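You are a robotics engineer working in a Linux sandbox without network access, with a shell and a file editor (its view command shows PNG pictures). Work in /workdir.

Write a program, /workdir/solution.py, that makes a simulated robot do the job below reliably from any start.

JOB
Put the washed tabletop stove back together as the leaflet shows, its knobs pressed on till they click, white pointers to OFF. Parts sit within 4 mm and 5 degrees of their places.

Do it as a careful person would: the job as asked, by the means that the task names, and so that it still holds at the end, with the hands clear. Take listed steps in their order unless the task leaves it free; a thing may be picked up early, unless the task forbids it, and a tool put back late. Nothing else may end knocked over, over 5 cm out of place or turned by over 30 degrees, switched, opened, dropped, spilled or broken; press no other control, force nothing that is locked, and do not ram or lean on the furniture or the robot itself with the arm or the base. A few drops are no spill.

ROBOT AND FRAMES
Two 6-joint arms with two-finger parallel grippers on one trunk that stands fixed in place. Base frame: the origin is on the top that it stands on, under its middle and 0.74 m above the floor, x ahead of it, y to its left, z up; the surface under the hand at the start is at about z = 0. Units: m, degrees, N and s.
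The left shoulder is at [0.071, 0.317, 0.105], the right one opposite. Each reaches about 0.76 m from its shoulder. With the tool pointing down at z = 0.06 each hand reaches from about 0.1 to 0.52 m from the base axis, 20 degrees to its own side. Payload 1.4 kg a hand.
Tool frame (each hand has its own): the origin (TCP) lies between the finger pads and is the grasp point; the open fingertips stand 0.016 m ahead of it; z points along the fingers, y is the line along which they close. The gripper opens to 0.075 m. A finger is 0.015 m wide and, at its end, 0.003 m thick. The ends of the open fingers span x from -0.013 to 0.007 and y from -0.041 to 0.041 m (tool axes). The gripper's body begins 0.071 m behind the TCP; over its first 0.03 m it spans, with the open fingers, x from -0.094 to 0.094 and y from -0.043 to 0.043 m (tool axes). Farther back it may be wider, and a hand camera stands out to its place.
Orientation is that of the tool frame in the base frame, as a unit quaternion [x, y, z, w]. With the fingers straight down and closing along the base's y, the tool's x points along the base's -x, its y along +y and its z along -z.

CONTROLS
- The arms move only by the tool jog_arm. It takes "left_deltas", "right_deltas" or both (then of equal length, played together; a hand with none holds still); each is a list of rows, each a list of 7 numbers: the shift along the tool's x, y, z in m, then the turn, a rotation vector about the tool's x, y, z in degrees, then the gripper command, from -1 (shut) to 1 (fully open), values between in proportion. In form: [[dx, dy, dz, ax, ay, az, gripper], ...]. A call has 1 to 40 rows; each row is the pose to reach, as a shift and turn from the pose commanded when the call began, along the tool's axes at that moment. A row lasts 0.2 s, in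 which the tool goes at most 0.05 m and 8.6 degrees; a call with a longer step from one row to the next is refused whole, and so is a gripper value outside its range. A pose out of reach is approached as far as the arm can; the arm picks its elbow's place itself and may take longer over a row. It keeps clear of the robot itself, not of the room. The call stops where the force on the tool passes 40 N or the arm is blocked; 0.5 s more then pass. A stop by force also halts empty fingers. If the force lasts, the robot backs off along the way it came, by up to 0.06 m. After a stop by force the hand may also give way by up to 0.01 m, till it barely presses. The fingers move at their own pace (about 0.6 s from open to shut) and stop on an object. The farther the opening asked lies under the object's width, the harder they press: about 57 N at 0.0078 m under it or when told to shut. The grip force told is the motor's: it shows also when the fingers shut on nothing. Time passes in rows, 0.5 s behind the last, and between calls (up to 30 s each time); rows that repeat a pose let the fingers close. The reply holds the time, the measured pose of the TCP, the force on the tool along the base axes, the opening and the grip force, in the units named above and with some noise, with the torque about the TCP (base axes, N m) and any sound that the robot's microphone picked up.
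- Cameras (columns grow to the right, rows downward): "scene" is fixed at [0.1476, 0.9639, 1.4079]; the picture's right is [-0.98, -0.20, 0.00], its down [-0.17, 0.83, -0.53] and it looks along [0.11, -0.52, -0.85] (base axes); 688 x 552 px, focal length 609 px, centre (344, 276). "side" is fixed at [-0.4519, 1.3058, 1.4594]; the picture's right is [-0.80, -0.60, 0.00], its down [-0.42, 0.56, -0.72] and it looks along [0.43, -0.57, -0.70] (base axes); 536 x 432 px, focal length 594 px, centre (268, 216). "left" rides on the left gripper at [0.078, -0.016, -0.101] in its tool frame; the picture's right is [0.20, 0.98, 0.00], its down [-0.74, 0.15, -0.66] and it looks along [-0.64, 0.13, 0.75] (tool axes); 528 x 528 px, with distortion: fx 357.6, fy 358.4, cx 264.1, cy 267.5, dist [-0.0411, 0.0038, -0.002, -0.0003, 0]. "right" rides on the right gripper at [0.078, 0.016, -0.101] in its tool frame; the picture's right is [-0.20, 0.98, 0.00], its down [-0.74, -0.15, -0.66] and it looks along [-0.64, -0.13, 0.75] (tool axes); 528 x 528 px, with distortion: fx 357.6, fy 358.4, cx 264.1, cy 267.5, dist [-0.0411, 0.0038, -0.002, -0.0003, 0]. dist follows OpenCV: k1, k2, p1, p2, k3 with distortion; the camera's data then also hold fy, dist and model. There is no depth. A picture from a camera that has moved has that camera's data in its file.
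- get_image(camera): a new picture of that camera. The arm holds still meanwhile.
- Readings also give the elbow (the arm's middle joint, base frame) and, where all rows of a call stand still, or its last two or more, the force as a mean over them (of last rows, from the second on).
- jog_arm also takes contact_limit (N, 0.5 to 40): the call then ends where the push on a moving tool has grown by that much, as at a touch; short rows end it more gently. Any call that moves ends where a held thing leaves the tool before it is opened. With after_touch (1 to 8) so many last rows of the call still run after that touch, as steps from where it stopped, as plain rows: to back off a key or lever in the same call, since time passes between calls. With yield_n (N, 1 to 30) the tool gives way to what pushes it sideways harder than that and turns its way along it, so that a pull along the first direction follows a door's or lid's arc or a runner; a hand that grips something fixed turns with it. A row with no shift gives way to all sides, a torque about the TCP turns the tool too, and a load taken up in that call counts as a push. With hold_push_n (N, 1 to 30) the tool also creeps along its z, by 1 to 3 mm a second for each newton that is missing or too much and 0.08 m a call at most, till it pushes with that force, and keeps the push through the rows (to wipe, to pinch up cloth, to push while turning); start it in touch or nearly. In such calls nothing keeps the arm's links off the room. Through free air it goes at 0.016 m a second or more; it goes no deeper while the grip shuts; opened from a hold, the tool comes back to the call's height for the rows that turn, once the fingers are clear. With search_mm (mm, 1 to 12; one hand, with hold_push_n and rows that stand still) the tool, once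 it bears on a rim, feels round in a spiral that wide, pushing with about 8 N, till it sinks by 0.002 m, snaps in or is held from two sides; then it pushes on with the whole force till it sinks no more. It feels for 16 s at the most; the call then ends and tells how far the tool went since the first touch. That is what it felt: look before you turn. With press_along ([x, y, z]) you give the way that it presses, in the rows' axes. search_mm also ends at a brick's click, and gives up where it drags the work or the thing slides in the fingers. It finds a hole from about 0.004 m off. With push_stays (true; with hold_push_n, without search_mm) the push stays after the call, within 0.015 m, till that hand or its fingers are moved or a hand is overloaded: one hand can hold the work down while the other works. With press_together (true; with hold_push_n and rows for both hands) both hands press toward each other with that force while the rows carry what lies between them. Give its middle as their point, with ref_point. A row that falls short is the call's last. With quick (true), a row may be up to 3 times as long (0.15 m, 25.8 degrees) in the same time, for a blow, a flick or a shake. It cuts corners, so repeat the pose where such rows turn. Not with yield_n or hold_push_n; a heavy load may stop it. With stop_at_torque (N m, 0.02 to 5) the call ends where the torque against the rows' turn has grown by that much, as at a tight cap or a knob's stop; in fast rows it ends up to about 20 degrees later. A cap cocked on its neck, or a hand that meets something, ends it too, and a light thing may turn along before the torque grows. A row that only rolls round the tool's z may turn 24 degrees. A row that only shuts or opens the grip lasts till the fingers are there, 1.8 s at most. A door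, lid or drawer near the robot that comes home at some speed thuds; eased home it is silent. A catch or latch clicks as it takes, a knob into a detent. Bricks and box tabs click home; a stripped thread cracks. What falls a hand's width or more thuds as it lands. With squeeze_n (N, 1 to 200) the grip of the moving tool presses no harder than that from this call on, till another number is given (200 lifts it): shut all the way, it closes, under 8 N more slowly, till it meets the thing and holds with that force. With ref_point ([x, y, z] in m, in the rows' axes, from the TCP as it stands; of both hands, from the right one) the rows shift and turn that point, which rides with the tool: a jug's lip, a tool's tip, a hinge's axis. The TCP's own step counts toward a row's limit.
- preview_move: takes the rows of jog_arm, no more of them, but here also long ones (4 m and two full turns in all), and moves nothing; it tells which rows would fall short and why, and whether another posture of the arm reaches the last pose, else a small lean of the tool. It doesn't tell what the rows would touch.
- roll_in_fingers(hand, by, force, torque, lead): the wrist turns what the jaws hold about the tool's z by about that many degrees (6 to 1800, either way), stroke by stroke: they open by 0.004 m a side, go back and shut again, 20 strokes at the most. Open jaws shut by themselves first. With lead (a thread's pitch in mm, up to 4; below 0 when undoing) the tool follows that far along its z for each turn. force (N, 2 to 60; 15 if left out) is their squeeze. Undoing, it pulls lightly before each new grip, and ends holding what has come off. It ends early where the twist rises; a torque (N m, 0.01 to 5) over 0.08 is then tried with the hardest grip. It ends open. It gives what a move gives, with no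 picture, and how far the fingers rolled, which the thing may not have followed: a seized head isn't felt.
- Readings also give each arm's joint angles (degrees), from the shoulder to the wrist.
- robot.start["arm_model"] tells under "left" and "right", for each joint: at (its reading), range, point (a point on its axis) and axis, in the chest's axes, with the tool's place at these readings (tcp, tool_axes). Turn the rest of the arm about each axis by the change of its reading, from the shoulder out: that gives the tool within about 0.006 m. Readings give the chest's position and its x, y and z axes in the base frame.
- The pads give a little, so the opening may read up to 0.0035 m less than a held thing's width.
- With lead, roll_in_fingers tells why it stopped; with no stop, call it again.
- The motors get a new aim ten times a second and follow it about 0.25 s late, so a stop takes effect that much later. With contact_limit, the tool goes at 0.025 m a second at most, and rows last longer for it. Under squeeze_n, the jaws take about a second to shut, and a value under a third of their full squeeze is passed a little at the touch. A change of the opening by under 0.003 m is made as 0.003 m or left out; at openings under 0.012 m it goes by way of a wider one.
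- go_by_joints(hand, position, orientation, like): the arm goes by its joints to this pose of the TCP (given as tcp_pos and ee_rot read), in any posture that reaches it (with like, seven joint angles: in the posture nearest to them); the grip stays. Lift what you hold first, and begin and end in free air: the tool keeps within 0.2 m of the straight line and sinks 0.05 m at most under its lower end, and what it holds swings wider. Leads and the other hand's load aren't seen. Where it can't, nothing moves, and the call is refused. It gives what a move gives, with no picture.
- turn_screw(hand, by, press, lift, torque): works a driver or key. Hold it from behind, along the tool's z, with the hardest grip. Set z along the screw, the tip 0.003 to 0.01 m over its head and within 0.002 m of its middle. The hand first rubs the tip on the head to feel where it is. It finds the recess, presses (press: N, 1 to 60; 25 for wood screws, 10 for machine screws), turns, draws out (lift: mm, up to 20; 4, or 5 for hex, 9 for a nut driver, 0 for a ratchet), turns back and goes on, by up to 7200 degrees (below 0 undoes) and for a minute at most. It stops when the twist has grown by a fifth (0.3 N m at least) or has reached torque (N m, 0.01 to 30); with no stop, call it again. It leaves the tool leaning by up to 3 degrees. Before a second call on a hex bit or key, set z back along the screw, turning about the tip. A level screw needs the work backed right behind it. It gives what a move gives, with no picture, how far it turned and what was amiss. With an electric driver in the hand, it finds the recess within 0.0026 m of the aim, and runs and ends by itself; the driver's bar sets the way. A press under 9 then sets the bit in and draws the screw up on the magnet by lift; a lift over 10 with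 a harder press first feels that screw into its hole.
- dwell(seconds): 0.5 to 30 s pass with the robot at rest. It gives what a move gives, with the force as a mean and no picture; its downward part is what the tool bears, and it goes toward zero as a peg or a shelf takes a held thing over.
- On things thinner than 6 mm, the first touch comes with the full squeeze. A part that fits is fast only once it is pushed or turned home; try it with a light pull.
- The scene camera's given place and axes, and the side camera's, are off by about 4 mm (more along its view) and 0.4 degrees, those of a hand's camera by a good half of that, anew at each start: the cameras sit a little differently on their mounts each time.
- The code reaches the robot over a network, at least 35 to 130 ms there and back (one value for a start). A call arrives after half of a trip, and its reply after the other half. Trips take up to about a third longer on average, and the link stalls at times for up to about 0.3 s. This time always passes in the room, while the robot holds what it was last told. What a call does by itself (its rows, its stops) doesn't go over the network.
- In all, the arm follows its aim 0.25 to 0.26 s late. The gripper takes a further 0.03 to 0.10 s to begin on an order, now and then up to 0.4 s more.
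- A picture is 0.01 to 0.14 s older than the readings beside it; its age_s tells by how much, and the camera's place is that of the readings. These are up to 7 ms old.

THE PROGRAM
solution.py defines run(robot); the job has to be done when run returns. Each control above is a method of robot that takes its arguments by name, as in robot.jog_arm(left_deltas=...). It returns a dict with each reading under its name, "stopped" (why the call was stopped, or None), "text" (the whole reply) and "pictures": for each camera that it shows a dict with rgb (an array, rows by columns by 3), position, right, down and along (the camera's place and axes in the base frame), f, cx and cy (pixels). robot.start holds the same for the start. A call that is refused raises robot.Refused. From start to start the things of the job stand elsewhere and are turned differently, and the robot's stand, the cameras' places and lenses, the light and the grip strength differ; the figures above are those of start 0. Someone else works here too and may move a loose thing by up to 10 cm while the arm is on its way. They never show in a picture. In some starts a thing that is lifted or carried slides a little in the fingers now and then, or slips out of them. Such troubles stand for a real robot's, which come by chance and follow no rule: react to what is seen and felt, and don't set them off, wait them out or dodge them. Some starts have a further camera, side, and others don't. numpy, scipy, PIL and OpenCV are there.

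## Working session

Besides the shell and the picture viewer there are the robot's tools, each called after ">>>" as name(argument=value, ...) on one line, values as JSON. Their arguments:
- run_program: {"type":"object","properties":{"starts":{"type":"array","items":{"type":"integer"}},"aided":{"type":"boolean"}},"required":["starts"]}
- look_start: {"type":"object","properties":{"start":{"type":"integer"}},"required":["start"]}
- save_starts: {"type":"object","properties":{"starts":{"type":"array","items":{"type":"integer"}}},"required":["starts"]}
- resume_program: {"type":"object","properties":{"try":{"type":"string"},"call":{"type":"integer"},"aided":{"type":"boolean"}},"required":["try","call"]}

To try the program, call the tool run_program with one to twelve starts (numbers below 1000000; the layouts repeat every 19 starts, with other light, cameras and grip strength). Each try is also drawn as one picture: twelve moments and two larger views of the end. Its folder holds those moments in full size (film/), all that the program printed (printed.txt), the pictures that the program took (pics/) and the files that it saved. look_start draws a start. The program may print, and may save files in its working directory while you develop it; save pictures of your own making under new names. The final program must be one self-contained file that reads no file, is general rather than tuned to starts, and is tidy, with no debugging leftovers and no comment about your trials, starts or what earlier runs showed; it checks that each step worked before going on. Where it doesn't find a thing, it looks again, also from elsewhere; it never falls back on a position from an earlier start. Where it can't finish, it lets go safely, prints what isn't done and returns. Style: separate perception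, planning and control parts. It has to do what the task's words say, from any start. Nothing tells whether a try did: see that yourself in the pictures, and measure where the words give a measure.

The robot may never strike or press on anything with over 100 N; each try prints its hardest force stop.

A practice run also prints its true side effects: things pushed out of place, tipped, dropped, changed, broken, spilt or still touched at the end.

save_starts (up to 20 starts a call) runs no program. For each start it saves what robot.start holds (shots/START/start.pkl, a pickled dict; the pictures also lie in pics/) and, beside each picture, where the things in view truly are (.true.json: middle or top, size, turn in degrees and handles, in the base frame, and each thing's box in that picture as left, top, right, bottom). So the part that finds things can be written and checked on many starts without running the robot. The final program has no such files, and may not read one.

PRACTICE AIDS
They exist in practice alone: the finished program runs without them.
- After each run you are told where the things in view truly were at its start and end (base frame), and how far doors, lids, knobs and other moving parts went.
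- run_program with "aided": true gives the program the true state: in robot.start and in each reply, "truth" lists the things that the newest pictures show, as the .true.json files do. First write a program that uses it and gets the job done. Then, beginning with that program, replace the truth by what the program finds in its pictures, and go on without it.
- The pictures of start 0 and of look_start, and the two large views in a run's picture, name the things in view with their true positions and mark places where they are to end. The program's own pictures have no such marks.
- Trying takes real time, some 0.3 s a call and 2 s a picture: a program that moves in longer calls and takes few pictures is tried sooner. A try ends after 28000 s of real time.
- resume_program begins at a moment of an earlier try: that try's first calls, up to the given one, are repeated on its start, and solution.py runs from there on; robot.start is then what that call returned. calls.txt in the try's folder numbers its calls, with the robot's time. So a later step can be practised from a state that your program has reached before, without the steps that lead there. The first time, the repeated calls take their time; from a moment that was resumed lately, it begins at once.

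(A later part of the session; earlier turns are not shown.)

```bash
cd /workdir; cat src/f_grasps.py src/g_control.py
```

```text
REGRIP_COST, SLANT_COST = 2.0, 2.5
LEANS = np.array([-35, -24, -12, 0, 8, 16, 24, 30, 35, 40, 45, 52, 60, 68])
# How far, in degrees, the jaws may be askew to a part and still right it as they close.
SLANTS = {"bowl": 12, "ring": 9, "cover": 4, "support": 15, "guard": 0, "knob": 18}


def pinch(place, heading, lean, tip, band):
    """The tool's pose with its lowest point at the height tip, and its pads round place within a band of heights."""
    rot = tool_rotation(heading * DEG, lean * DEG)
    pad = np.array([[x, 0, z] for z in np.linspace(0.016, -0.02, 37) for x in np.arange(
        FINGER_FRONT, np.interp(-z, -FINGER[:, 0], FINGER[:, 1]), -MM)]) @ rot.T
    lift = tip * MM - pad[:, 2].min()
    touching = pad[(band[0] * MM <= pad[:, 2] + lift) & (pad[:, 2] + lift <= band[1] * MM)]
    return pose(rot, np.r_[np.array(place) * MM - touching[:, :2].mean(0), lift])


@functools.lru_cache(None)
def grips(kind):
    """The ways to hold a part: tool poses in its frame, widths between the pads, and costs."""
    across, prong = 2 * kind.radius / MM, 51 * np.sqrt(0.5)
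    holds = {  # place, heading, height of the fingertips, band of heights that is gripped, width, cost
        "bowl": [((0, y), 0, 5.5, (5.5, 14), 2, 0) for y in (-51, 51)],
        "ring": [((0, 0), 0, tip, (tip, 17), across, cost) for tip, cost in ((4.5, 0), (8, 0.7))],
        "cover": [((0, 0), 0, 4.5, (6, 13.1), across, 0)],
        "support": [((prong, prong), heading, 28, (34, 44.5), 5.2, 0) for heading in (45, 225)],
        "guard": [((0, y), 90, tip, (67, 75), 8, abs(y) / 30 + cost)
                  for y in (-120, -90, -60, -30, 0, 30) for tip, cost in ((40, 0), (49, 0.3), (58, 1))],
        "knob": [((0, 0), heading, 12, (12, 25), 10.8, 0) for heading in (0, 180)]
                + [((0, 0), heading, 3, (3, 8.9), across, 2) for heading in range(0, 360, 20)],
    }[kind.family]
    rows = [(pinch(place, heading, lean, tip, band), width * MM, cost)
            for place, heading, tip, band, width, cost in holds for lean in LEANS]
    tools, widths, costs = (np.array(column) for column in zip(*rows))
    centres, radii = (np.concatenate(both) for both in zip(*(hand_spheres(side, 0.0) for side in SIDE.values())))
    body = centres[:, 2] < -0.06
    gaps = (kind.shape.distance(apply(tools, centres[body])) - radii[body]).min(1)
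    return tools, widths, np.where(gaps > 0.004, costs, np.inf)


def alike(kind, frame):
    """All poses in which a part is as good as in the given one."""
    return frame @ pose(rot_z(np.linspace(0, 2 * np.pi, kind.turns or 36, False)))


def open_for(width):
    return min(width + 0.022, FULL_OPENING)


def hover_height(kind):
    return max(kind.lead, 0.014) + 0.026


def tool_costs(space, tools, opening, hover, floor, caution=1.0):
    """How awkward each tool pose is to come down to from a height; inf if it can't be done."""
    (high, room_above), (low, room) = space.model.joints(shift(z=hover) @ tools), space.model.joints(tools)
    room = np.minimum(room, room_above)
    usable = room > 3 * DEG * caution
    costs = np.full(len(tools), np.inf)
    if usable.any():
        high, low = high[usable], low[usable]
        gap, lowest = space.distances(np.vstack([low, (low + high) / 2, high]), opening)
        gap, lowest = gap.reshape(3, -1).min(0), lowest[:len(low)]
        lean = np.arccos(np.clip(-tools[usable, 2, 2], -1, 1))
        cost = ((lean / (28 * DEG)) ** 2 + np.clip(1.5 - room[usable] / (7 * DEG), 0, None) ** 2
                + np.clip(1.5 - low[:, 2] / (30 * DEG), 0, None) * 2 + np.clip(2 - gap / 0.006, 0, None) ** 2
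                + (low[:, 4] / (45 * DEG)) ** 2 + (low[:, 5] / (150 * DEG)) ** 2)
        costs[usable] = np.where((gap > 0.002 * caution) & (lowest > floor + 0.001), cost, np.inf)
    for tried in space.tried:
        apart = norm((tools - tried)[:, :3, 3]) / 0.08 + norm((tools - tried)[:, :3, :3].reshape(-1, 9)) / 0.6
        costs += 2 * np.clip(1 - apart / 2, 0, None)
    return costs


def slanted(holds, widths, slant):
    """Grips with the hand tipped sideways about its fingertips, and raised to keep the lower one clear."""
    closing, tips = holds[:, :3, 1], apply(holds, [[0, 0, 0.014]])[:, 0]
    turn = pose(Rotation.from_rotvec(np.cross(closing, UP) * slant).as_matrix())
    rise = np.clip((widths / 2 + 0.011) * abs(np.sin(slant)) - 0.0025, 0, None)
    return pose(pos=tips + np.outer(rise, UP)) @ turn @ pose(pos=-tips) @ holds


def grip_costs(space, kind, frame, slant=0.0):
    """For each of a part's grips: the cost of using it at a pose, the tool's pose, and the part's in the tool.

    slant is in units of what the part tolerates.
    """
    holds, widths, _ = grips(kind)
    turned = alike(kind, frame)
    tools = turned[:, None] @ slanted(holds, widths, slant * SLANTS[kind.family] * DEG)
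    floor = max(apply(frame, outline(kind))[:, 2].min(), frame[2, 3] - 0.002)
    hover = hover_height(kind) + (0.008 if kind is GUARD else 0)
    costs = np.empty(tools.shape[:2])
    for width in np.unique(widths):
        some = tools[:, widths == width]
        costs[:, widths == width] = tool_costs(space, some.reshape(-1, 4, 4), open_for(width),
                                               hover, floor).reshape(some.shape[:2])
    best = costs.argmin(0)
    return (costs.min(0) + SLANT_COST * abs(slant) ** 1.5, tools[best, np.arange(len(holds))],
            inv(turned[best] @ holds) @ frame)


def tipping_cost(degrees):
    """The price of setting a part down on one edge, from where it rocks flat."""
    return np.where(abs(degrees) <= 30, (degrees / 15) ** 2, np.inf)


def tipped(kind, place, hold):
    """Poses in which a held part may be let go at a free place, level or on one edge, and their costs."""
    closing = unit(hold[1, :3] * [1, 1, 0])
    angles = np.array([0] if kind is GUARD else [0, -10, 10, -20, 20, -30, 30])
    vectors = np.vstack([np.outer(angles, closing), np.outer(angles[1:5], np.cross(closing, UP))])
    turns = pose(Rotation.from_rotvec(vectors * DEG).as_matrix())
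    turns[:, 2, 3] = -apply(turns, outline(kind))[..., 2].min(1)
    spins = np.arange(0, 360, {KNOB: 360, GUARD: 180}.get(kind, 10)) * DEG
    poses = place @ pose(rot_z(spins))[:, None] @ turns
    return poses.reshape(-1, 4, 4), np.tile(tipping_cost(norm(vectors)), len(poses))


@dataclasses.dataclass
class Transfer:
    """One arm takes a part with a grip and sets it down: on a seat, or where it can be gripped anew."""
    cost: float
    arm: str
    tool: np.ndarray
    hold: np.ndarray        # the part's pose in the tool frame once the pads have lined it up
    width: float
    target: np.ndarray
    guided: bool            # whether the part goes over a guide there
    final: bool


def plan_transfer(spaces, thing, seat, stops, arms=tuple(SIDE)):
    """The first leg of the easiest way to bring a part to a seat, with one stop if that helps.

    Each stop is a pose, and whether the part has to go over a guide there.
    """
    kind = thing.kind
    _, widths, own = grips(kind)
    picks = [(name, *grip_costs(spaces[name], kind, thing.frame)) for name in arms]
    for slant in (1, 1.7, 2.4) if SLANTS[kind.family] else ():
        if min((pick[1] + own).min() for pick in picks) > SLANT_COST * slant ** 1.5 + 1:
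            picks += [(name, *grip_costs(spaces[name], kind, thing.frame, way * slant))
                      for name in arms for way in (-1, 1)]
    finals = {name: 1.5 * grip_costs(space, kind, seat)[0] for name, space in spaces.items()}

    def leg(places, extra, target, guided, final):
        for name, costs, tools, holds in picks:
            costs = costs + own + places[name]
            k = costs.argmin()
            yield Transfer(costs[k] + extra, name, tools[k], holds[k], widths[k], target, guided, final)

    best = min(leg(finals, 0, seat, True, True), key=lambda plan: plan.cost)
    least = min((pick[1] + own).min() for pick in picks) + min(costs.min() for costs in finals.values())
    for stop, guided in stops if best.cost > least + REGRIP_COST else ():
        there = {name: grip_costs(space, kind, stop)[0] for name, space in spaces.items()}
        onward = REGRIP_COST + min((there[name] + own + finals[name]).min() for name in spaces)
        if not guided:
            there = {name: (costs.reshape(-1, 1, len(LEANS)) + tipping_cost(LEANS[:, None] - LEANS)).min(2).ravel()
                     for name, costs in there.items()}
        best = min(best, *leg({name: 0.6 * costs for name, costs in there.items()}, onward, stop, guided, False),
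                   key=lambda plan: plan.cost)
    return best if np.isfinite(best.cost) else None


def board_spots(things):
    """Places that are known to be on a board: where parts lie flat on it, and halfway between those."""
    flat = [thing.frame[:3, 3] for thing in things if thing.kind is not GUARD
            and tilt_of(thing.frame) < 3 * DEG and abs(thing.frame[2, 3] - BOARD_HEIGHT) < 0.005]
    return [(a + b) / 2 for k, a in enumerate(flat) for b in flat[k:] if norm(a - b) < 0.4]


def free_spots(spots, kind, things):
    """For each arm, the two handiest of the spots where a part would lie clear of the things."""
    def is_free(spot):
        return all(thing.kind.shape.distance(apply(inv(thing.frame), [spot + 0.005 * UP]))[0]
                   > kind.radius + (0.035 if thing.kind is GUARD else 0.012)
                   and (thing.kind is GUARD or norm(spot - thing.middle) > thing.kind.radius) for thing in things)

    free = list(filter(is_free, spots))
    return [shift(*spot) for side in SIDE.values()
            for spot in sorted(free, key=lambda spot: abs(norm((spot - arm_base(side))[:2]) - 0.36))[:2]]


def descent(start, gate, end):
    """Heights for the rows of a straight way down, and the number of the row at the gate."""
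    gate = min(gate, start - 0.012)
    above = np.linspace(start, gate, 8)
    return np.r_[above, np.linspace(gate, end, int((gate - end) / 0.003) + 2)[1:]], len(above) - 1


# Marks for the guard, in mm: each end across its slot, shift towards the first end, each end's height.
# One end after the other zigzags down onto its clip, so that it drops into the slot as it brushes over it.
ZIGZAG = np.outer((-1) ** np.arange(16), [1, 1, 0, 0, 0])
FIRST_END_IN = np.vstack([np.linspace([0, 0, -6, 42, 56], [0, 0, -6, 19, 36], 16) + 3.3 * ZIGZAG,
                          [[0, 0, -5, 13, 35], [0, 0, 3, 13, 35]]])
SECOND_END_IN = np.vstack([np.linspace([0, 0, 4, 14, 34], [0, 0, 5, 11, 15], 14) + 2.8 * ZIGZAG[:14],
                           [[0, 0, 3, 4, 7], [0, 0, 1, -3, -3]]])


def guard_poses(seat, first, marks):
    """Poses of the guard over its seat; first is the side (1 or -1) of the end that goes ahead."""
    across_first, across_second, along, height_first, height_second = marks.T * MM
    slope = first / (2 * GUARD.radius)
    turn = rot_z(slope * (across_second - across_first)) @ rot_x(slope * (height_first - height_second))
    place = np.c_[(across_first + across_second) / 2, first * along, (height_first + height_second) / 2]
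    return seat @ pose(turn, place)


def guard_ends(seat, first, frame):
    """The lower corners of the guard, first end first, in the frame of its seat."""
    return apply(inv(seat) @ frame, np.outer([first, -first], [0, GUARD.radius, 0]))


def centred(hold, planned):
    """A part's pose in the tool frame once the pads have lined it up as planned along their closing axis."""
    turn = Rotation.align_vectors([[0, 1, 0]], [hold[:3, :3] @ planned[1, :3]])[0].as_matrix()
    tips = shift(z=0.012)
    hold = tips @ pose(turn) @ inv(tips) @ hold
    return shift(y=planned[1, 3] - hold[1, 3]) @ hold


def settled(seen, before):
    """A newly seen pose, level if it is nearly so, and not spun about the axis of a round part."""
    frame = seen.frame
    if tilt_of(frame) < 3 * DEG and seen.kind is not GUARD:
        middle = shift(z=seen.kind.height / 2)
        frame = pose(rot_z(yaw_of(frame)), (frame @ middle)[:3, 3]) @ inv(middle)
    return frame if seen.kind.turns else frame @ pose(rot_z(yaw_of(inv(frame) @ before)))


# ======================================================================
# Control
# ======================================================================
class Setback(Exception):
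    """A step didn't work; the caller may look again and repeat it."""


@contextlib.contextmanager
def going_on():
    """Tell of a setback, and go on behind the block."""
    try:
        yield
    except Setback as setback:
        print("Setback:", setback)


def read_pose(reply, name):
    return pose(Rotation.from_quat(reply[name + "_ee_rot"]).as_matrix(), reply[name + "_tcp_pos"])


def posture_of(reply, name):
    side = SIDE[name]
    j = np.array(reply[name + "_joint angles"]) * DEG
    rough = np.array([-side * j[0], j[1], j[3], j[4], -side * (j[5] - np.pi / 2), -side * j[6]])
    fine = inverse(side, read_pose(reply, name))
    return fine if abs(fine - rough).max() < 0.4 * DEG else rough


class Arm:
    """One arm's readings and commands, in the joint angles that its motors read."""
    LAG = np.array([0.25, 0.55, 0.5, 0.55, 0.4, 0.35]) * DEG     # how far friction keeps a joint behind
    RUN_IN = 1.2 * DEG                                            # how far it must go to lag that steadily

    def __init__(self, robot, name):
        self.robot, self.name, self.side = robot, name, SIDE[name]
        self.clicked = False
        self.read(robot.start)
        self.aim = forward(self.side, self.q)
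        self.aim_known = False
        self.opening = FULL_OPENING
        self.bias, self.sway = np.zeros(6), np.zeros((2, 6))
        self.command = self.q
        self.burden = None      # the guard's centre in the tool frame, while the arm bears it

    def read(self, reply):
        self.reply = reply
        self.q = posture_of(reply, self.name)
        self.width = reply[self.name + "_gripper_width"]
        self.clicked |= any(sound in str(reply.get("heard")) for sound in ("snap", "click"))

    def play(self, poses, **options):
        """Send poses as rows of one call; returns why it was cut short, or None."""
        steps = to_vector(inv(self.aim) @ np.asarray(poses)) * ([1] * 3 + [1 / DEG] * 3)
        rows = np.c_[steps, np.full(len(steps), 2 * self.opening / FULL_OPENING - 1)]
        try:
            self.read(self.robot.jog_arm(**{self.name + "_deltas": rows.tolist()}, **options))
        except self.robot.Refused as refusal:
            raise Setback("a move was refused: %s" % refusal) from refusal
        self.aim = poses[-1]
        trouble = self.reply["stopped"] or ("out of reach" if "out of reach" in self.reply["text"] else None)
        if trouble or "hold_push_n" in options:
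            self.aim, self.aim_known = forward(self.side, self.q), False
        return trouble

    def run(self, postures, **options):
        """Go through postures, a row each, with rows added where a step would be too long."""
        poses, self.command = [self.aim], postures[-1]
        if self.burden is not None:
            postures = postures - sag(self.side, postures, self.burden)
        for target in forward(self.side, np.clip(postures, JOINT_LOW - DEG, JOINT_HIGH + DEG)):
            origin, step = poses[-1], to_vector(inv(poses[-1]) @ target)
            count = int(max(norm(step[:3]) / 0.046, norm(step[3:]) / (8 * DEG))) + 1
            poses += [origin @ from_vector(step * (k + 1) / count) for k in range(count)]
        for k in range(1, len(poses), 40):
            stopped = self.play(poses[k:k + 40], **options)
            if stopped:
                return stopped
        return None

    def travel(self, path, speed=1.0):
        """Follow a path of postures, starting and ending gently."""
        places = forward(self.side, path)
        steps = to_vector(inv(places[:-1]) @ places[1:])
        length = np.r_[0, np.cumsum(np.maximum.reduce([
            norm(steps[:, :3]) / 0.04, norm(steps[:, 3:]) / (7 * DEG),
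            abs(np.diff(path, axis=0)).max(1) / (8 * DEG)]) + 1e-6)]
        count = int(length[-1] / speed) + 4
        pace = np.minimum(np.minimum(np.arange(1, count + 1), np.arange(count, 0, -1)), 4)
        marks = np.cumsum(pace) / pace.sum() * length[-1]
        rows = np.stack([np.interp(marks, length, column) for column in path.T], 1)
        self.must(self.run(np.vstack([rows, rows[-1:]])))

    def rehearse(self, path, gate, tolerance):
        """Rows that follow a path exactly from its row number gate on, in spite of friction and sag.

        The arm runs up to the gate until it arrives within the tolerance, and ends at the first row.
        """
        way = np.where(path[-1] >= path[gate], 1, -1)
        fade = np.clip(1 - np.arange(len(path)) / (gate - 1), 0, 1)[:, None]
        lacking = np.maximum(self.RUN_IN - (path[gate - 1] - path[0]) * way, 0)
        rows = path + way * (self.LAG - lacking * fade)
        rows = np.vstack([rows[0] - 2 * way * self.LAG, rows])
        self.bias = np.zeros(6)
        for attempt in range(4):
            self.must(self.run(np.vstack([rows[:1], rows[:gate + 2], rows[gate + 1]]) + self.bias))
            miss = to_vector(inv(forward(self.side, path[gate])) @ forward(self.side, self.q))
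            back = rows[gate::-2] + self.bias
            self.bias += (path[gate] - self.q) * (1 if attempt == 0 else 0.7)
            self.must(self.run(np.vstack([back, rows[0] + self.bias])))
            if norm(miss[:3]) + 0.03 * norm(miss[3:]) < tolerance:
                break
        return rows + self.bias

    def follow(self, path):
        """Go along a short path, each joint led by its lag."""
        lead = np.sign(np.gradient(path, axis=0)) * self.LAG
        self.must(self.run((path + lead + self.bias)[np.r_[:len(path), -1]]))

    def weave(self, path, free=0):
        """Go to and fro through postures.

        The first free ones touch nothing, and teach how to hit each side; else the last lesson holds.
        """
        if free:
            self.sway = np.array([self.command - self.q] * 2)
        for k, (before, q) in enumerate(zip([self.q, *path], path)):
            self.must(self.run(np.linspace(self.command, q + np.sign(q - before) * self.LAG + self.sway[k % 2], 5)[1:]))
            if k < free:
                self.sway[k % 2 if k else slice(None)] += 0.7 * (q - self.q)

    def press(self, down, force):
        """Push straight along a direction in the tool frame."""
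        self.play([self.aim] * 12, hold_push_n=force, press_along=list(down))
        print("   press", self.reply["stopped"], self.reply.get("heard"))

    def feel_round(self, down, reach):
        """Push gently along a direction in the tool frame, circling until the load sinks in."""
        self.play([self.aim] * 6, hold_push_n=6, search_mm=reach / MM, press_along=list(down))
        print("   feel", self.reply["stopped"], self.reply.get("heard"))

    def must(self, trouble):
        if trouble:
            raise Setback("the %s arm was held up: %s" % (self.name, trouble))

    def grip(self, opening):
        self.opening = float(np.clip(opening, 0, FULL_OPENING))
        self.play([self.aim] * 4)

    def open_wide(self):
        if self.opening < FULL_OPENING:
            self.grip(FULL_OPENING)

    def holds(self, width, slack=0.004):
        """Whether the shut fingers have something of about this width between them."""
        return self.opening == 0 and self.width > 0.0008 and abs(self.width - width) < slack

    def rezero(self):
        """In free air, make the commanded pose known again after a stop or a push."""
        here = forward(self.side, self.q)
        try:
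            self.read(self.robot.go_by_joints(
                hand=self.name, position=here[:3, 3].tolist(),
                orientation=Rotation.from_matrix(here[:3, :3]).as_quat().tolist(),
                like=list(self.reply[self.name + "_joint angles"])))
        except self.robot.Refused:
            return
        self.aim, self.aim_known = here, True
```

```bash
cd /workdir; cat src/h_task.py
```

```text
# ======================================================================
# Task
# ======================================================================
class Workshop:
    """The robot together with what it knows of the table: moving about, and looking."""
    DRIFT = 0.0012      # how far a calibrated camera may be from where it is believed to be

    def __init__(self, robot):
        self.robot = robot
        self.arms = {name: Arm(robot, name) for name in SIDE}
        self.samples = robot.start["pictures"]
        self.mounts = {name: inv(read_pose(robot.start, name)) @ camera_pose(self.samples[name]) for name in SIDE}
        self.calibration = self.uncalibrated(self.samples["scene"])
        self.things = []
        self.parked = set()
        self.unseen = {}
        self.tried = []

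    def uncalibrated(self, picture):
        """A calibration that knows only roughly where a fixed camera's picture has the stove."""
        return Calibration(self.mounts, guess_stove(View(picture, Lens(picture), camera_pose(picture))))

    @property
    def stove(self):
        return self.calibration.stove

    @property
    def floor(self):
        """The height that hands keep above, for the sake of parts that haven't been found."""
        return 0.095 if self.lacking([GUARD]) else 0.06

    def model(self, arm):
        return self.calibration.arms[arm.name]

    def tool(self, arm):
        return self.model(arm).tool(arm.q)

    def other(self, arm):
        return self.arms["left" if arm.name == "right" else "right"]

    def lens(self, arm):
        return Lens(self.samples[arm.name], self.model(arm).mount, arm.width)

    def bodies(self, without=None):
        return fixtures(self.stove) + fittings(self.stove) + self.covers(without)

    def covers(self, without=None):
        return [(thing.kind.shape, thing.frame) for thing in self.things if thing is not without]

    def space(self, arm, without=None, alone=False):
        """The room that an arm has; if it is to be alone, with the other arm taken as parked."""
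        other = self.other(arm)
        q = parking(self.space(other)) if alone and other.name not in self.parked else other.q
        return Space(self.model(arm), self.bodies(without), arm_points(other.side, q), self.floor, self.tried)

    def nearest_arm(self, point):
        return min(self.arms.values(), key=lambda arm: norm(point - arm_base(arm.side)))

    def on_stove(self, point):
        return (abs(apply(inv(self.stove), point))[:2] < [PLATE_DEPTH / 2 + 0.005, PLATE_WIDTH / 2 + 0.005]).all()

    def beneath(self, frame):
        """Where a part would lie if it fell straight down."""
        return upright(frame, PLATE_HEIGHT if self.on_stove(frame[:3, 3]) else TABLE_LEVEL)

    # ------------------------------------------------------------------ moving
    def park(self, arm):
        if arm.name not in self.parked:
            self.drive(arm, parking(self.space(arm)))
            self.parked.add(arm.name)

    def park_both(self):
        for arm in sorted(self.arms.values(), key=lambda arm: abs(self.tool(arm)[1, 3])):
            self.park(arm)

    def move(self, arm, goal, load=None, without=None):
        """Take an arm through free air to a posture, the other arm out of its way first."""
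        self.park(self.other(arm))
        self.drive(arm, goal, load, without)

    def drive(self, arm, goal, load=None, without=None):
        self.parked.discard(arm.name)
        if not arm.aim_known:
            arm.rezero()
        path = self.space(arm, without).route(arm.q, goal, arm.width, load)
        if path is None:
            raise Setback("no way was found for the %s arm" % arm.name)
        arm.travel(path, 1.0 if load is None else 0.6)

    def postures(self, arm, tools):
        path, room = self.model(arm).joints(tools)
        if room.min() < -DEG:
            raise Setback("a move is out of the %s arm's reach" % arm.name)
        return path

    def line(self, arm, tool, heights):
        """Postures with the tool at these heights above a pose."""
        return self.postures(arm, pose(pos=np.outer(heights, UP)) @ tool)

    def lift(self, arm, height):
        """Raise the hand straight up by a height, or as far as the arm can."""
        path, room = self.model(arm).joints(pose(pos=np.outer(np.linspace(0, height, 8)[1:], UP)) @ self.tool(arm))
        path = path[np.minimum.accumulate(room) > -DEG]
        if len(path):
            arm.follow(np.vstack([arm.q, path]))

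    # ------------------------------------------------------------------ looking
    def picture(self, arm, doubt=None, fewest=np.inf):
        """A view from the hand's camera.

        With a doubt, its pose is set right by the stove in it; if that shows at least the fewest
        words, the calibration learns from it.
        """
        picture = self.robot.get_image(camera=arm.name)["pictures"][arm.name]
        read_camera = camera_pose(picture)
        view = View(picture, self.lens(arm), self.model(arm).camera(arm.q, read_camera))
        if doubt:
            if arm.width > FULL_OPENING - 0.0005:
                self.calibration.add_fingertips(arm.name, view)
            seen, information, words = sight_stove(view, self.stove, doubt, self.covers())
            stove_in_camera = inv(view.frame) @ seen
            if words >= fewest:
                self.calibration.add(arm.name, arm.q, read_camera, stove_in_camera, information)
            view.frame = self.stove @ inv(stove_in_camera)
        return view

    def calibrate(self, arm, count=8):
        """Look at the stove's lettering from postures as unlike each other as can be."""
        used = []
        for _ in range(2 * count):
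            sightings = len(self.calibration.sightings[arm.name])
            if sightings >= count:
                break
            model, words = self.model(arm), apply(self.stove, [place for _, place in LETTERING])
            targets = apply(self.stove, [[STEM_X + 0.02, k * BURNER_PITCH / 2, 0] for k in range(-2, 3)])
            q = np.vstack([viewpoints(model, target, [0.2, 0.25, 0.3]) for target in targets])
            seen = coverage(model, self.lens(arm), q, words, 25, 0.4).sum(1)
            weights = [1, 1, 1, 1, 1, 0.4]
            novelty = np.min([norm((q - old) * weights) for old in used], 0) if used else 0.2 * seen
            posture = first_clear(self.space(arm, alone=True), q,
                                  np.where(seen >= 5, -novelty - 0.03 * seen, np.inf), arm.width)
            if posture is None:
                break
            used.append(posture)
            self.move(arm, posture)
            self.picture(arm, 0.02 if sightings < 2 else 0.008 if sightings < 5 else 0.005, 5 if sightings < 2 else 4)
        if len(self.calibration.sightings[arm.name]) < 3:
            raise Setback("the %s hand's camera doesn't find the stove" % arm.name)

    def look_at(self, arm, target, distance=0.18, earlier=(), alone=True):
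        """A steep view of a point from about a distance, and from elsewhere than the earlier views.

        If the arm isn't to be alone, the other one stays where it is.
        """
        model = self.model(arm)
        aimed, others = viewpoints(model, target, [0.18, 0.21, 0.24, 0.28, 0.33]), overviews(model)
        q = np.vstack([aimed, others[coverage(model, self.lens(arm), others, target[None], 40, 0.6)[:, 0]]])
        eyes = (model.tool(q) @ model.mount)[:, :3, 3]
        costs = (4 * abs(norm(target - eyes) - distance) + abs(np.arccos(unit(eyes - target)[:, 2]) - 0.45)
                 + 0.2 * abs(q[:, 5]) + (np.arange(len(q)) >= len(aimed))
                 + sum(np.clip(1 - norm(eyes - view.eye) / 0.1, 0, 1) for view in earlier))
        posture = first_clear(self.space(arm, alone=alone), q, costs, FULL_OPENING, 0.015)
        if posture is None:
            raise Setback("the %s arm can't get a look at a place" % arm.name)
        arm.open_wide()
        (self.move if alone else self.drive)(arm, posture)
        return self.picture(arm, self.DRIFT if target[2] > PLATE_HEIGHT and self.on_stove(target) else None, 4)

    def look_twice(self, arm, target, distance, alone=True):
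        """Two views of a point, from different sides."""
        first = self.look_at(arm, target, distance, alone=alone)
        return [first, self.look_at(arm, target, distance, [first], alone)]

    def table_points(self, arm):
        """Places beside the stove that the arm can reach."""
        x, y = (grid.ravel() for grid in np.meshgrid(np.arange(-0.27, 0.31, 0.03), np.arange(0.25, 0.68, 0.03)))
        points = np.c_[x + self.stove[0, 3], y * arm.side + self.stove[1, 3], 0 * x + BOARD_HEIGHT]
        reach = norm((points - arm_base(arm.side))[:, :2])
        return points[(reach > 0.07) & (reach < 0.69)]

    def sweep(self, arm, most):
        """Views over the table on an arm's side, of those places first that have been shown least."""
        points, q = self.table_points(arm), overviews(self.model(arm))
        worth = self.unseen.get(arm.name, np.ones(1))
        worth = self.unseen[arm.name] = np.resize(worth, len(points)) / worth.max()
        shown = coverage(self.model(arm), self.lens(arm), q, points, 35, 0.45)
        for _ in range(most):
            gain = shown @ worth
            posture = first_clear(self.space(arm, alone=True), q, np.where(gain > 0, -gain, np.inf), arm.width)
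            if posture is None or (worth > 0.1).mean() < 0.03:
                return
            chosen = norm(q - posture).argmin()
            worth[shown[chosen]] *= 0.15
            shown[chosen] = False
            self.move(arm, posture)
            yield self.picture(arm)

    # ------------------------------------------------------------------ keeping track of the parts
    def lacking(self, kinds):
        return [kind for kind in kinds if sum(thing.kind is kind for thing in self.things) < len(kind.seats)]

    def has_room(self, thing):
        """Whether a part could really be there, clear of stove, leaflet, walls and robot."""
        least = 0.4 * min(thing.kind.radius, 0.02)
        return all(shape.distance(apply(inv(frame), [thing.middle]))[0] > (0 if shape is CASING else least)
                   for shape, frame in fixtures(self.stove))

    def is_gone(self, view, thing):
        covers, ray = self.bodies(thing), thing.middle - view.eye
        if norm(ray) > 0.33 or -unit(ray)[2] < 0.6 or share_in_view(view, thing.kind, thing.frame, covers) < 0.85:
            return False
        again = track(view, thing.kind, thing.frame, [0.005] * 3 + [0.05] * 3, covers, 8)
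        return again.score < 0.5 or not has_hue(view, thing.kind, again.frame)

    def take_stock(self, view):
        """Bring the list of the parts that lie beside the stove up to date with a view."""
        screens = [(CASING, self.stove)] + [(thing.kind.shape, thing.frame) for thing in self.things
                                            if thing.kind is GUARD or self.on_stove(thing.middle)]
        found = [thing for thing in find_parts(view, TABLE_LEVEL, screens) if self.has_room(thing)]
        for old in list(self.things):
            lying = old.kind is not GUARD and not self.on_stove(old.middle)
            if lying and not any(overlap(old, new) for new in found) and self.is_gone(view, old):
                self.things.remove(old)
        for new in found:
            rivals = [old for old in self.things if old.seat is None and overlap(old, new)]
            if all(old.doubtful or merit(new) > merit(old) - 0.08 for old in rivals):
                self.things = [old for old in self.things if old not in rivals] + [new]

    def spot(self, view, kind, last=None):
        """Look in a view for an unlisted part of a kind, lying anyhow; last is where it may have fallen."""
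        others = [thing for thing in self.things if not thing.doubtful]
        covers = fixtures(self.stove) + fittings(self.stove) + [(other.kind.shape, other.frame) for other in others]
        starts = [] if last is None else [last]
        for level in (TABLE_LEVEL, PLATE_HEIGHT + 0.008):
            places = np.vstack([seeds(view, kind.family, level, covers[:2]), rim_seeds(view, kind, level)])
            starts += [shift(*place) for place in places if self.on_stove(place) == (level > PLATE_HEIGHT)
                       and (last is None or norm(place - last[:3, 3]) < 0.14)]
        fits = [fit_fallen(view, kind, start, covers) for start in starts]
        fits = [thing for thing in fits if well_seen(view, thing, covers) and self.has_room(thing)
                and not any(mistakable(view, thing, other) for other in others)]
        if fits:
            self.things.append(max(fits, key=lambda thing: thing.score))

    def survey(self, kinds, views_per_arm, closely=False):
        """Look over the table on both sides until parts of all the kinds are known."""
        for arm in sorted(self.arms.values(), key=lambda arm: arm.name in self.parked):
            views = []
            for view in self.sweep(arm, views_per_arm):
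                self.take_stock(view)
                views.append(view)
                for kind in self.lacking(kinds) if closely else ():
                    self.spot(view, kind)
                if not self.lacking(kinds):
                    return
            guard = find_guard(views, BOARD_HEIGHT) if self.lacking([GUARD]) else None
            if guard is not None:
                self.things.append(Thing(GUARD, guard))
            if not self.lacking(kinds):
                return

    def search(self, kind):
        """Look for a missing part: round the stove, then on it, then round it more closely."""
        self.survey([kind], 6)
        if kind is GUARD:
            return
        for y in BURNERS.values():
            if self.lacking([kind]):
                target = apply(self.stove, [0, y * BURNER_PITCH, 0.01])
                self.spot(self.look_at(self.nearest_arm(target), target, 0.26), kind)
        if self.lacking([kind]):
            self.survey([kind], 6, closely=True)

    def locate(self, thing, arm):
        """Look closely where a part is believed to be, and round there; returns it as found, or None."""
        if thing.kind is GUARD:
            return self.locate_guard(thing)
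        thing.doubtful, views, found = True, [], []
        kin = [other for other in self.things if other.kind is thing.kind and other is not thing]
        for distance in (0.16 + 1.1 * thing.kind.radius, 0.3):
            views.append(self.look_at(arm, thing.middle, distance, views))
            for examine in (self.take_stock, functools.partial(self.spot, kind=thing.kind, last=thing.frame)):
                if not found:
                    examine(views[-1])
                    found = [new for new in self.things if new.kind is thing.kind and new is not thing
                             and not any(norm(new.middle - other.middle) < new.kind.radius for other in kin)]
            if found:
                break
        if thing in self.things:
            self.things.remove(thing)
        return min(found, key=lambda new: norm(new.middle - thing.middle), default=None)

    def see_guard(self, thing, distance=0.21):
        """The guard as two views of either end show it."""
        ends = sorted(apply(thing.frame, [[0, y, 0.05] for y in (-0.195, 0.195)]),
                      key=lambda end: self.nearest_arm(end).name in self.parked)
        views = [view for end in ends for view in self.look_twice(self.nearest_arm(end), end, distance)]
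        sight = guard_on_stove if self.on_stove(thing.middle) else standing_guard
        seen = sight(views, thing.frame, self.bodies(thing))
        print("   guard", round(seen.score, 2), show(inv(thing.frame) @ seen.frame))
        return seen

    def locate_guard(self, thing):
        seen = self.see_guard(thing)
        self.things.remove(thing)
        if seen.score < 0.35:
            return None
        self.things.append(seen)
        return seen

    def rests(self, thing, views):
        """Whether a part rests at its pose. The given views are tried first, and new ones are added to them."""
        kind, bodies, tries = thing.kind, self.bodies(thing), []
        if kind is GUARD:
            return self.guard_rests(thing)
        waiting = [view for view in views if norm(view.eye - thing.middle) < 0.3 and view.shows(thing.middle, 0)]
        for _ in range(len(waiting) + 2):
            if not waiting:
                waiting = [self.look_at(self.nearest_arm(thing.middle), thing.middle, 0.16 + kind.radius, tries)]
                views += waiting
            tries.append(waiting.pop())
            seen = track(tries[-1], kind, thing.frame, [0.003] * 3 + [0.1] * 3, bodies, 8)
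            print("   rests", round(seen.score, 2), show(inv(thing.frame) @ seen.frame))
            if rests_at(seen, thing.frame):
                return True
        return False

    def guard_rests(self, thing):
        """Whether the guard stands at its pose; if it doesn't, it is listed where it is seen."""
        for distance in (0.21, 0.27):
            seen = self.see_guard(thing, distance)
            if rests_at(seen, thing.frame):
                return True
        thing.frame = seen.frame
        return False
```

```bash
cd /workdir; cat g1.py g2.py g4.py; ls runs | tail -20; grep -n "GUARD\|TRIM\|CLIP" src/b_models.py src/a_base.py src/c_vision.py src/e_motion.py; grep -n -A22 "^def fingertip" src/c_vision.py
```

```text
from lib import *
def gtruth(ts):
    g=[t for t in ts or [] if 'wind guard' in t['name']]; return g[0] if g else None
def trace(run,a,b):
    L,V=runviews(run); n=0; R={}; last=L[0][2]; runs={}
    for e in L:
        if e[0] not in('note','start','refused'):
            n+=1
            if 'left_tcp_pos' in e[2]: last=e[2]
            R[n]=(e[0],e[1],last)
        if e[0]=='note' and e[1]=='run': runs[e[2]['n']]=e[2]
    arm=[r['arm'] for k,r in runs.items() if a<=k<=b and r['tag']=='weave'][0]; m=model_from([v for v in V if v.n<=b],arm); first=-SIDE[arm]
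    ws=[v for v in V if v.tag in('watch','<listcomp>') and v.arm==arm]
    S=[v for v in V if v.n<=b][-1].note['stove']; seat=S@GUARD.seats[0]; St=true_stove(L[0][2]['truth'])
    hold=None
    for k in range(a,b+1):
        vs=[v for v in V if v.n==k]
        for v in vs:
            g=gtruth(v.truth)
            if g: print(k,v.tag,v.arm,'truth',(apply(inv(St@GUARD.seats[0]),np.array(g['centre']))-UP*0.0375)*1e3,'yaw',g['yaw']-yaw_of(St)/DEG,'tilt',g['tilt'])
        if k in runs and runs[k]['tag']=='weave':
            r=runs[k]
            nxt=[v for v in V if v.n>k][0]; prv=[v for v in V if v.n<k and v.arm==arm][-1]
            if hold is None or prv.n!=pn:
                pn=prv.n; G=[f for kk,f,s in prv.note['things'] if kk=='wind guard'][0]; hold=inv(m.tool(prv.q))@G
                if (m.tool(r['q'])@hold)[0,0]<0: hold=hold@pose(rot_z(np.pi))
            e=guard_ends(seat,first,m.tool(r['q'])@hold); c=guard_ends(seat,first,m.tool(r['last'])@hold)
            print(k,'got',(e.ravel()*1e3).round(1),'cmd',(c.ravel()*1e3).round(0),'dq',((r['last']-r['q'])/DEG).round(1),np.round(R[k][2][arm+'_ft_force']))
    print('q',(r['q']/DEG).round())
if __name__=='__main__': trace(sys.argv[1],int(sys.argv[2]),int(sys.argv[3]))
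from plan import *
for k in KINDS: print(k.name,np.isinf(grips(k)[2]).reshape(-1,len(LEANS)).astype(int).tolist()[:3] if np.isinf(grips(k)[2]).any() else 'ok')
for i in range(19):
    S,th=layout(i); g=[t for t in th if t.kind is GUARD][0]
    rest=[Thing(k,S@s,seat=0) for k in [BOWL,SUPPORT] for s in k.seats]+[t for t in th if t.kind is KNOB]
    out=[]
    for things in (rest+[g],th):
        p=plan_transfer(spaces(S,things,g),g,S@GUARD.seats[0],[])
        if p is None: out.append('none'); continue
        h=inv(p.hold); out.append('%s lean %.0f tcp y %.0f z %.0f cost %.1f'%(p.arm,tilt_of(p.tool*[1,-1,-1,1])/DEG,h[1,3]*1e3,h[2,3]*1e3,p.cost))
    print(i,out)
from plan import *
L,V=runviews('018_start70'); v=V[-1]; S=v.note['stove']; th=believed(v); g=[t for t in th if t.kind is GUARD][0]
M={h:model_from(V,h) for h in SIDE}
print(S[:3,3],g.frame[:3,3],len(th))
for h in SIDE:
    o='left' if h=='right' else 'right'
    bodies=fixtures(S)+fittings(S)+[(t.kind.shape,t.frame) for t in th if t is not g]
    sp=Space(M[h],bodies,arm_points(SIDE[o],np.array([75*SIDE[o],-8,94,78,0,0])*DEG),0.06)
    a=grip_costs(sp,GUARD,g.frame)[0]+grips(GUARD)[2]; b=grip_costs(sp,GUARD,S@GUARD.seats[0])[0]
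    print(h,LEANS); print(np.c_[a.reshape(-1,len(LEANS))[:,3:11],b.reshape(-1,len(LEANS))[:,3:11]].round(1))
seat=S@GUARD.seats[0]
for y in (0,-60,-90,-120):
  for lean in (16,24,30,35):
    tool=seat@pinch((0,y),90,lean,49,(67,75))
    for hov in (0,0.059):
        q,room=M['right'].joints(shift(z=hov)@tool)
        print(y,lean,hov,(q/DEG).round(),round(room/DEG,1),np.round(np.array(sp.distances(q,0.03)).ravel()*1e3) if room>-0.5 else '',end=' | ')
    print()
017_start70
017_start71
017_start72
017_start74
018_start60
018_start63
018_start65
018_start68
018_start70
018_start71
018_start72
018_start74
019_start60
019_start63
019_start65
019_start67
019_start68
019_start70
019_start71
019_start74
src/b_models.py:137:BURNER_PITCH, BURNER_X, STEM_X, CLIP_X = 0.1456, 0.018, -0.0783, 0.0936
src/b_models.py:142:CLIP = Shape(boxes=[(0, -5.8, -2.1, -14.3, 11.5, 0, 24.8), (0, 2.1, 5.8, -14.3, 11.5, 0, 24.8),
src/b_models.py:147:            + [(CLIP, shift(CLIP_X, 0.19)), (CLIP, pose(rot_z(np.pi), (CLIP_X, -0.19, 0)))])
src/b_models.py:148:CLIP_VIEW = np.array([CLIP_X - 0.01, 0.18, 0.05])    # a camera aimed here sees the left clip and the guard's end
src/b_models.py:231:GUARD_BOXES = [(0, -1, 1, -200, 200, 0, 67), (0, -4, 4, -200, 200, 67, 75)]
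src/b_models.py:232:GUARD = Kind("wind guard", "guard", Shape(boxes=GUARD_BOXES), 0.2, 0.075, 2, [shift(CLIP_X)], 0.025)
src/b_models.py:233:TRIM = Shape(boxes=GUARD_BOXES[1:])
src/b_models.py:238:STEPS = [[BOWL], RINGS, COVERS, [SUPPORT], [GUARD], [KNOB]]
314:def fingertip(view, expected):
315-    """The pixel of a fingertip's end if it stands out against a bright ground, else NaN."""
316-    u, v = np.round(expected).astype(int) - 24
317-    patch = view.rgb[v:v + 48, u:u + 48].mean(2)
318-    low, high = np.percentile(patch, 3), np.percentile(patch, 70)
319-    darkness = np.clip((high - patch) / max(high - low, 1), 0, 1)
320-    _, labels = cv2.connectedComponents((darkness > 0.55).astype(np.uint8))
321-    finger = (labels == np.bincount(labels[-1], minlength=2)[1:].argmax() + 1) & (labels > 0)
322-    top = (finger.sum(1) >= 2).argmax()
323-    if high < 1.8 * low + 10 or not 4 <= top < 40 or finger[top + 4].sum() > 16:
324-        return np.full(2, np.nan)
325-    column = np.nonzero(finger[top:top + 4])[1].mean()
326-    cut = darkness[top - 3:top + 4, max(0, round(column) - 1):round(column) + 2].mean(1)
327-    return np.array([u + column, v + top + 3.5 - (cut / cut[-1]).clip(0, 1).sum()])
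328-
329-
330-class Calibration:
331-    """Both arms' errors and the stove's pose, fitted to all sightings of stove and fingertips."""
332-    WORKING_POSES = pose(tool_rotation(0, np.array([0, 0.4])), [[0.25, 0, -0.03], [0.45, 0, 0]])
333-
334-    def __init__(self, mounts, stove):
335-        self.arms = {name: ArmModel(SIDE[name], mount) for name, mount in mounts.items()}
336-        self.stove = self.guess = stove
```

```bash
cd /workdir; export OMP_NUM_THREADS=1; grep -v "^ *[0-9]*    \(under\|seat\)" runs/019_start67/dev.txt | cut -c1-200 | head -60; sed -n 1,135p src/b_models.py
```

```text
 66  lacking [] 16
 75    guard 0.63 [-0.5 -5.1  0.1  0.2 -0.   0.2]
 77  > wind guard 0 right final cost 6.2 lean 30
 81    reach [-0.  -0.1  0.4]
 82    width 0.007
 89    both 0.65 [ 0.7 -0.5  0.7 -0.6 -2.  -0.6] [   0.1  197.8   60.2   -4.6 -202.2   59. ]
112    both 0.67 [-0.4  0.8  1.7  1.5  0.5  0.5] [  -4.5  202.1   26.9   -0.7 -197.7   36.3]
112 Setback: the guard's first end missed its clip
120    both 0.71 [-1.3  1.  -2.3 -0.6  1.5  0.2] [  -0.8  201.3   37.1    0.5 -198.6   46.9]
143    both 0.66 [ 1.6  1.1  1.9  1.2 -1.1  0.4] [  -2.5  202.3   25.8    0.6 -197.5   38.4]
143 Setback: the guard's first end missed its clip
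151    both 0.71 [-1.5 -1.1 -1.8 -1.2  0.9 -0.4] [  -0.1  199.2   38.7   -2.7 -200.6   49.8]
174    both 0.7 [ 1.4 -1.3  2.5  0.2 -1.5 -0.3] [   0.3  200.    23.    -0.5 -199.6   40.3]
174 Setback: the guard's first end missed its clip
182    both 0.74 [-1.5  1.  -2.8 -0.6  1.4  0.5] [  -2.   202.7   38.7   -0.6 -197.2   46.7]
205    both 0.73 [ 1.2 -1.3  2.5  0.5 -1.  -0.3] [   0.2  201.5   26.3   -1.4 -198.2   40.4]
205 Setback: the guard's first end missed its clip
213    both 0.7 [-1.   1.1 -2.7 -0.4  1.1  0.1] [  -1.2  202.9   38.1   -1.3 -197.    47.6]
236    both 0.72 [ 1.7 -0.5  0.7  1.1 -0.2 -0.2] [  -0.4  201.4   23.9   -1.1 -198.5   35.5]
236 Setback: the guard's first end missed its clip
244    both 0.71 [-1.3  1.2 -0.2 -0.4  0.3  0.1] [  -3.1  202.8   38.8   -1.4 -197.1   48.3]
267    both 0.69 [ 0.8 -0.4  1.1  0.5 -0.6  0.3] [  -1.7  200.6   21.9   -0.3 -199.    39.7]
288    both 0.66 [-1.2 -2.  -3.5 -2.3  0.6 -0. ] [   1.4  200.6   -2.4   -0.3 -199.3    5.4]
301    guard 0.63 [-1.6  1.1 -1.   0.1  1.   0. ]
301  inspect
310    guard 0.72 [-0.   1.1 -0.5 -0.1 -0.7 -0.2]
311 Not put on: drip bowl, drip bowl, drip bowl, large flame ring, small flame ring, medium flame ring, large flame cover, small flame cover, medium flame cover, pot support, pot support, pot support,
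311 cpu 48 clock 548.7


# ======================================================================
# Models: the arms, the stove and its parts
# ======================================================================
JOINT_LOW = np.array([-148, -88, 18, -88, -88, -118]) * DEG
JOINT_HIGH = np.array([148, 118, 175, 88, 88, 118]) * DEG
SHOULDER_OFFSET, UPPER_ARM, WRIST_LINK = 0.02, 0.264, 0.0742
FULL_STRETCH = 0.519    # from shoulder to wrist
FOREARM = np.array([-0.0604, 0.0, 0.2449])
HAND = np.array([0.044, 0.0, 0.1665])
FULL_OPENING = 0.075
# A finger from its tip backwards: tool z, x of its back edge, thickness.
FINGER = np.array([[16, -5, 2], [8, -11, 3.5], [0, -17, 5], [-10, -28, 6.5], [-20, -40, 11],
                   [-30, -57, 15], [-40, -80, 19], [-55, -98, 24], [-71, -98, 24]]) * MM
FINGER_FRONT = 6 * MM
FINGERTIPS = np.array([[5.7, 39.6, 16], [5.7, -39.6, 16]]) * MM


def arm_base(side):
    return np.array([0.06, 0.3 * side, 0.105])


def chain(side, q):
    """Tool pose, and a point on and the direction of each joint axis."""
    q = np.moveaxis(np.asarray(q, float), -1, 0)
    turret = rot_z(q[0])
    upper = turret @ rot_y(q[1])
    fore = upper @ rot_y(q[2])
    wrist = fore @ rot_y(q[3])
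    hand = wrist @ rot_x(q[4]) @ rot_z(q[5])
    shoulder = arm_base(side) + turret[..., 0] * SHOULDER_OFFSET
    elbow = shoulder + upper[..., 2] * UPPER_ARM
    pitch = elbow + fore @ FOREARM
    swivel = pitch + wrist[..., 2] * WRIST_LINK
    points = [0 * shoulder + arm_base(side), shoulder, elbow, pitch, swivel, swivel]
    axes = [turret[..., 2]] + [turret[..., 1]] * 3 + [wrist[..., 0], hand[..., 2]]
    return pose(hand, swivel + hand @ HAND), np.stack(points, -2), np.stack(axes, -2)


def forward(side, q):
    return chain(side, q)[0]


def wrist_place(side, tool):
    """The turret's angle, and in its plane: the hand's rotation, its pitch, and the wrist out and up."""
    swivel = tool[..., :3, 3] - tool[..., :3, :3] @ HAND - arm_base(side)
    turret = np.arctan2(swivel[..., 1], swivel[..., 0])
    rest = rot_z(-turret) @ tool[..., :3, :3]
    pitch = np.arctan2(rest[..., 0, 2], rest[..., 2, 2]) % (2 * np.pi)
    out = norm(swivel[..., :2]) - SHOULDER_OFFSET - WRIST_LINK * np.sin(pitch)
    return turret, rest, pitch, out, swivel[..., 2] - WRIST_LINK * np.cos(pitch)


def inverse(side, tool):
    """Joint angles for tool poses; NaN where a pose is out of reach."""
    turret, rest, pitch, out, up = wrist_place(side, tool)
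    fore = norm(FOREARM)
    cosine = (out ** 2 + up ** 2 - UPPER_ARM ** 2 - fore ** 2) / (2 * UPPER_ARM * fore)
    bend = np.arccos(np.where(abs(cosine) <= 1, cosine, np.nan))
    shoulder = np.arctan2(out, up) - np.arctan2(fore * np.sin(bend), UPPER_ARM + fore * cosine)
    elbow = bend + np.arctan2(-FOREARM[0], FOREARM[2])
    return np.stack([turret, shoulder, elbow, pitch - shoulder - elbow,
                     np.arcsin(np.clip(-rest[..., 1, 2], -1, 1)),
                     np.arctan2(rest[..., 1, 0], rest[..., 1, 1])], -1)


def joint_room(q):
    """How far a posture is from a joint limit or from having its wrist over the base; negative beyond."""
    upper, fore, wrist = np.moveaxis(np.cumsum(q[..., 1:4], -1), -1, 0)
    out = (SHOULDER_OFFSET + UPPER_ARM * np.sin(upper) + FOREARM[0] * np.cos(fore)
           + FOREARM[2] * np.sin(fore) + WRIST_LINK * np.sin(wrist))
    room = np.minimum(q - JOINT_LOW, JOINT_HIGH - q).min(-1)
    return np.nan_to_num(np.minimum(room, (out - 0.06) / 0.3), nan=-1.0)


def sag(side, q, centre):
    """How far the joints give under the guard's weight, when its centre is at a point of the tool frame."""
    tool, points, axes = chain(side, q)
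    levers = (np.cross(apply(tool, [centre]) - points, -UP) * axes).sum(-1)
    return levers * np.array([2, 2, 2, 16, 16, 16]) * DEG


def gravity_torque(side, q):
    tool, points, axes = chain(side, q)
    masses = [(1, 1.3, (points[..., 1, :] + points[..., 2, :]) / 2),
              (2, 1.0, (points[..., 2, :] + points[..., 3, :]) / 2),
              (3, 0.4, points[..., 4, :]),
              (5, 0.7, points[..., 4, :] + tool[..., :3, :3] @ [0.01, 0, 0.06])]
    return sum((np.cross(centre[..., None, :] - points, -9.81 * mass * UP) * axes).sum(-1)
               * (np.arange(6) <= link) for link, mass, centre in masses)


class ArmModel:
    """Where hand and camera really are for given joint readings.

    Its errors: base shift and tilt (5), joint zeros (6), joint flex per N m (6), camera mount (6).
    """
    USUAL = np.r_[0.012, 0, -0.002, 0, -0.8 * DEG, np.array([0, 0, -0.4, 2.5, 0.8, 1]) * DEG,
                  np.array([0, 0.06, 0.19, 0.53, 1.8, 3.8]) * DEG, np.zeros(6)]
    SPREAD = np.r_[0.012, 0.005, 0.005, 0.3 * DEG, 0.7 * DEG,
                   np.array([0.8, 0.6, 0.8, 2.5, 2, 2.5]) * DEG,
                   np.array([0.01, 0.04, 0.08, 0.3, 0.8, 1.5]) * DEG, 0.002, 0.002, 0.0035, [0.2 * DEG] * 3]

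    def __init__(self, side, mount, errors=USUAL):
        self.side, self.nominal_mount, self.errors = side, mount, np.array(errors)
        foot = shift(*arm_base(side))
        self.base = foot @ from_vector(np.r_[errors[:5], 0]) @ inv(foot)
        self.mount = mount @ from_vector(errors[17:])

    def bend(self, q):
        return self.errors[5:11] + self.errors[11:17] * gravity_torque(self.side, q)

    def tool(self, q):
        return self.base @ forward(self.side, q + self.bend(q))

    def joints(self, tool):
        """Readings for tool poses, and how far each is from a limit or from full stretch."""
        q = inverse(self.side, inv(self.base) @ tool)
        q = q - self.bend(q - self.errors[5:11])
        slack = FULL_STRETCH - np.hypot(*wrist_place(self.side, tool)[3:])
        return q, np.minimum(joint_room(q), slack / (2 * MM) * DEG)

    def camera(self, q, read_camera):
        mount = inv(forward(self.side, q)) @ read_camera
        return self.tool(q) @ mount @ inv(self.nominal_mount) @ self.mount


def finger_points(opening, sign, across=2):
    """Points on the inner and outer face of one finger."""
    return np.array([[x, sign * (opening / 2 + y), z] for z, back, thickness in FINGER
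                     for x in np.linspace(back, FINGER_FRONT, across) for y in (0, thickness)])


# The stove's frame: middle of its top plate, x to the back, z up.
```

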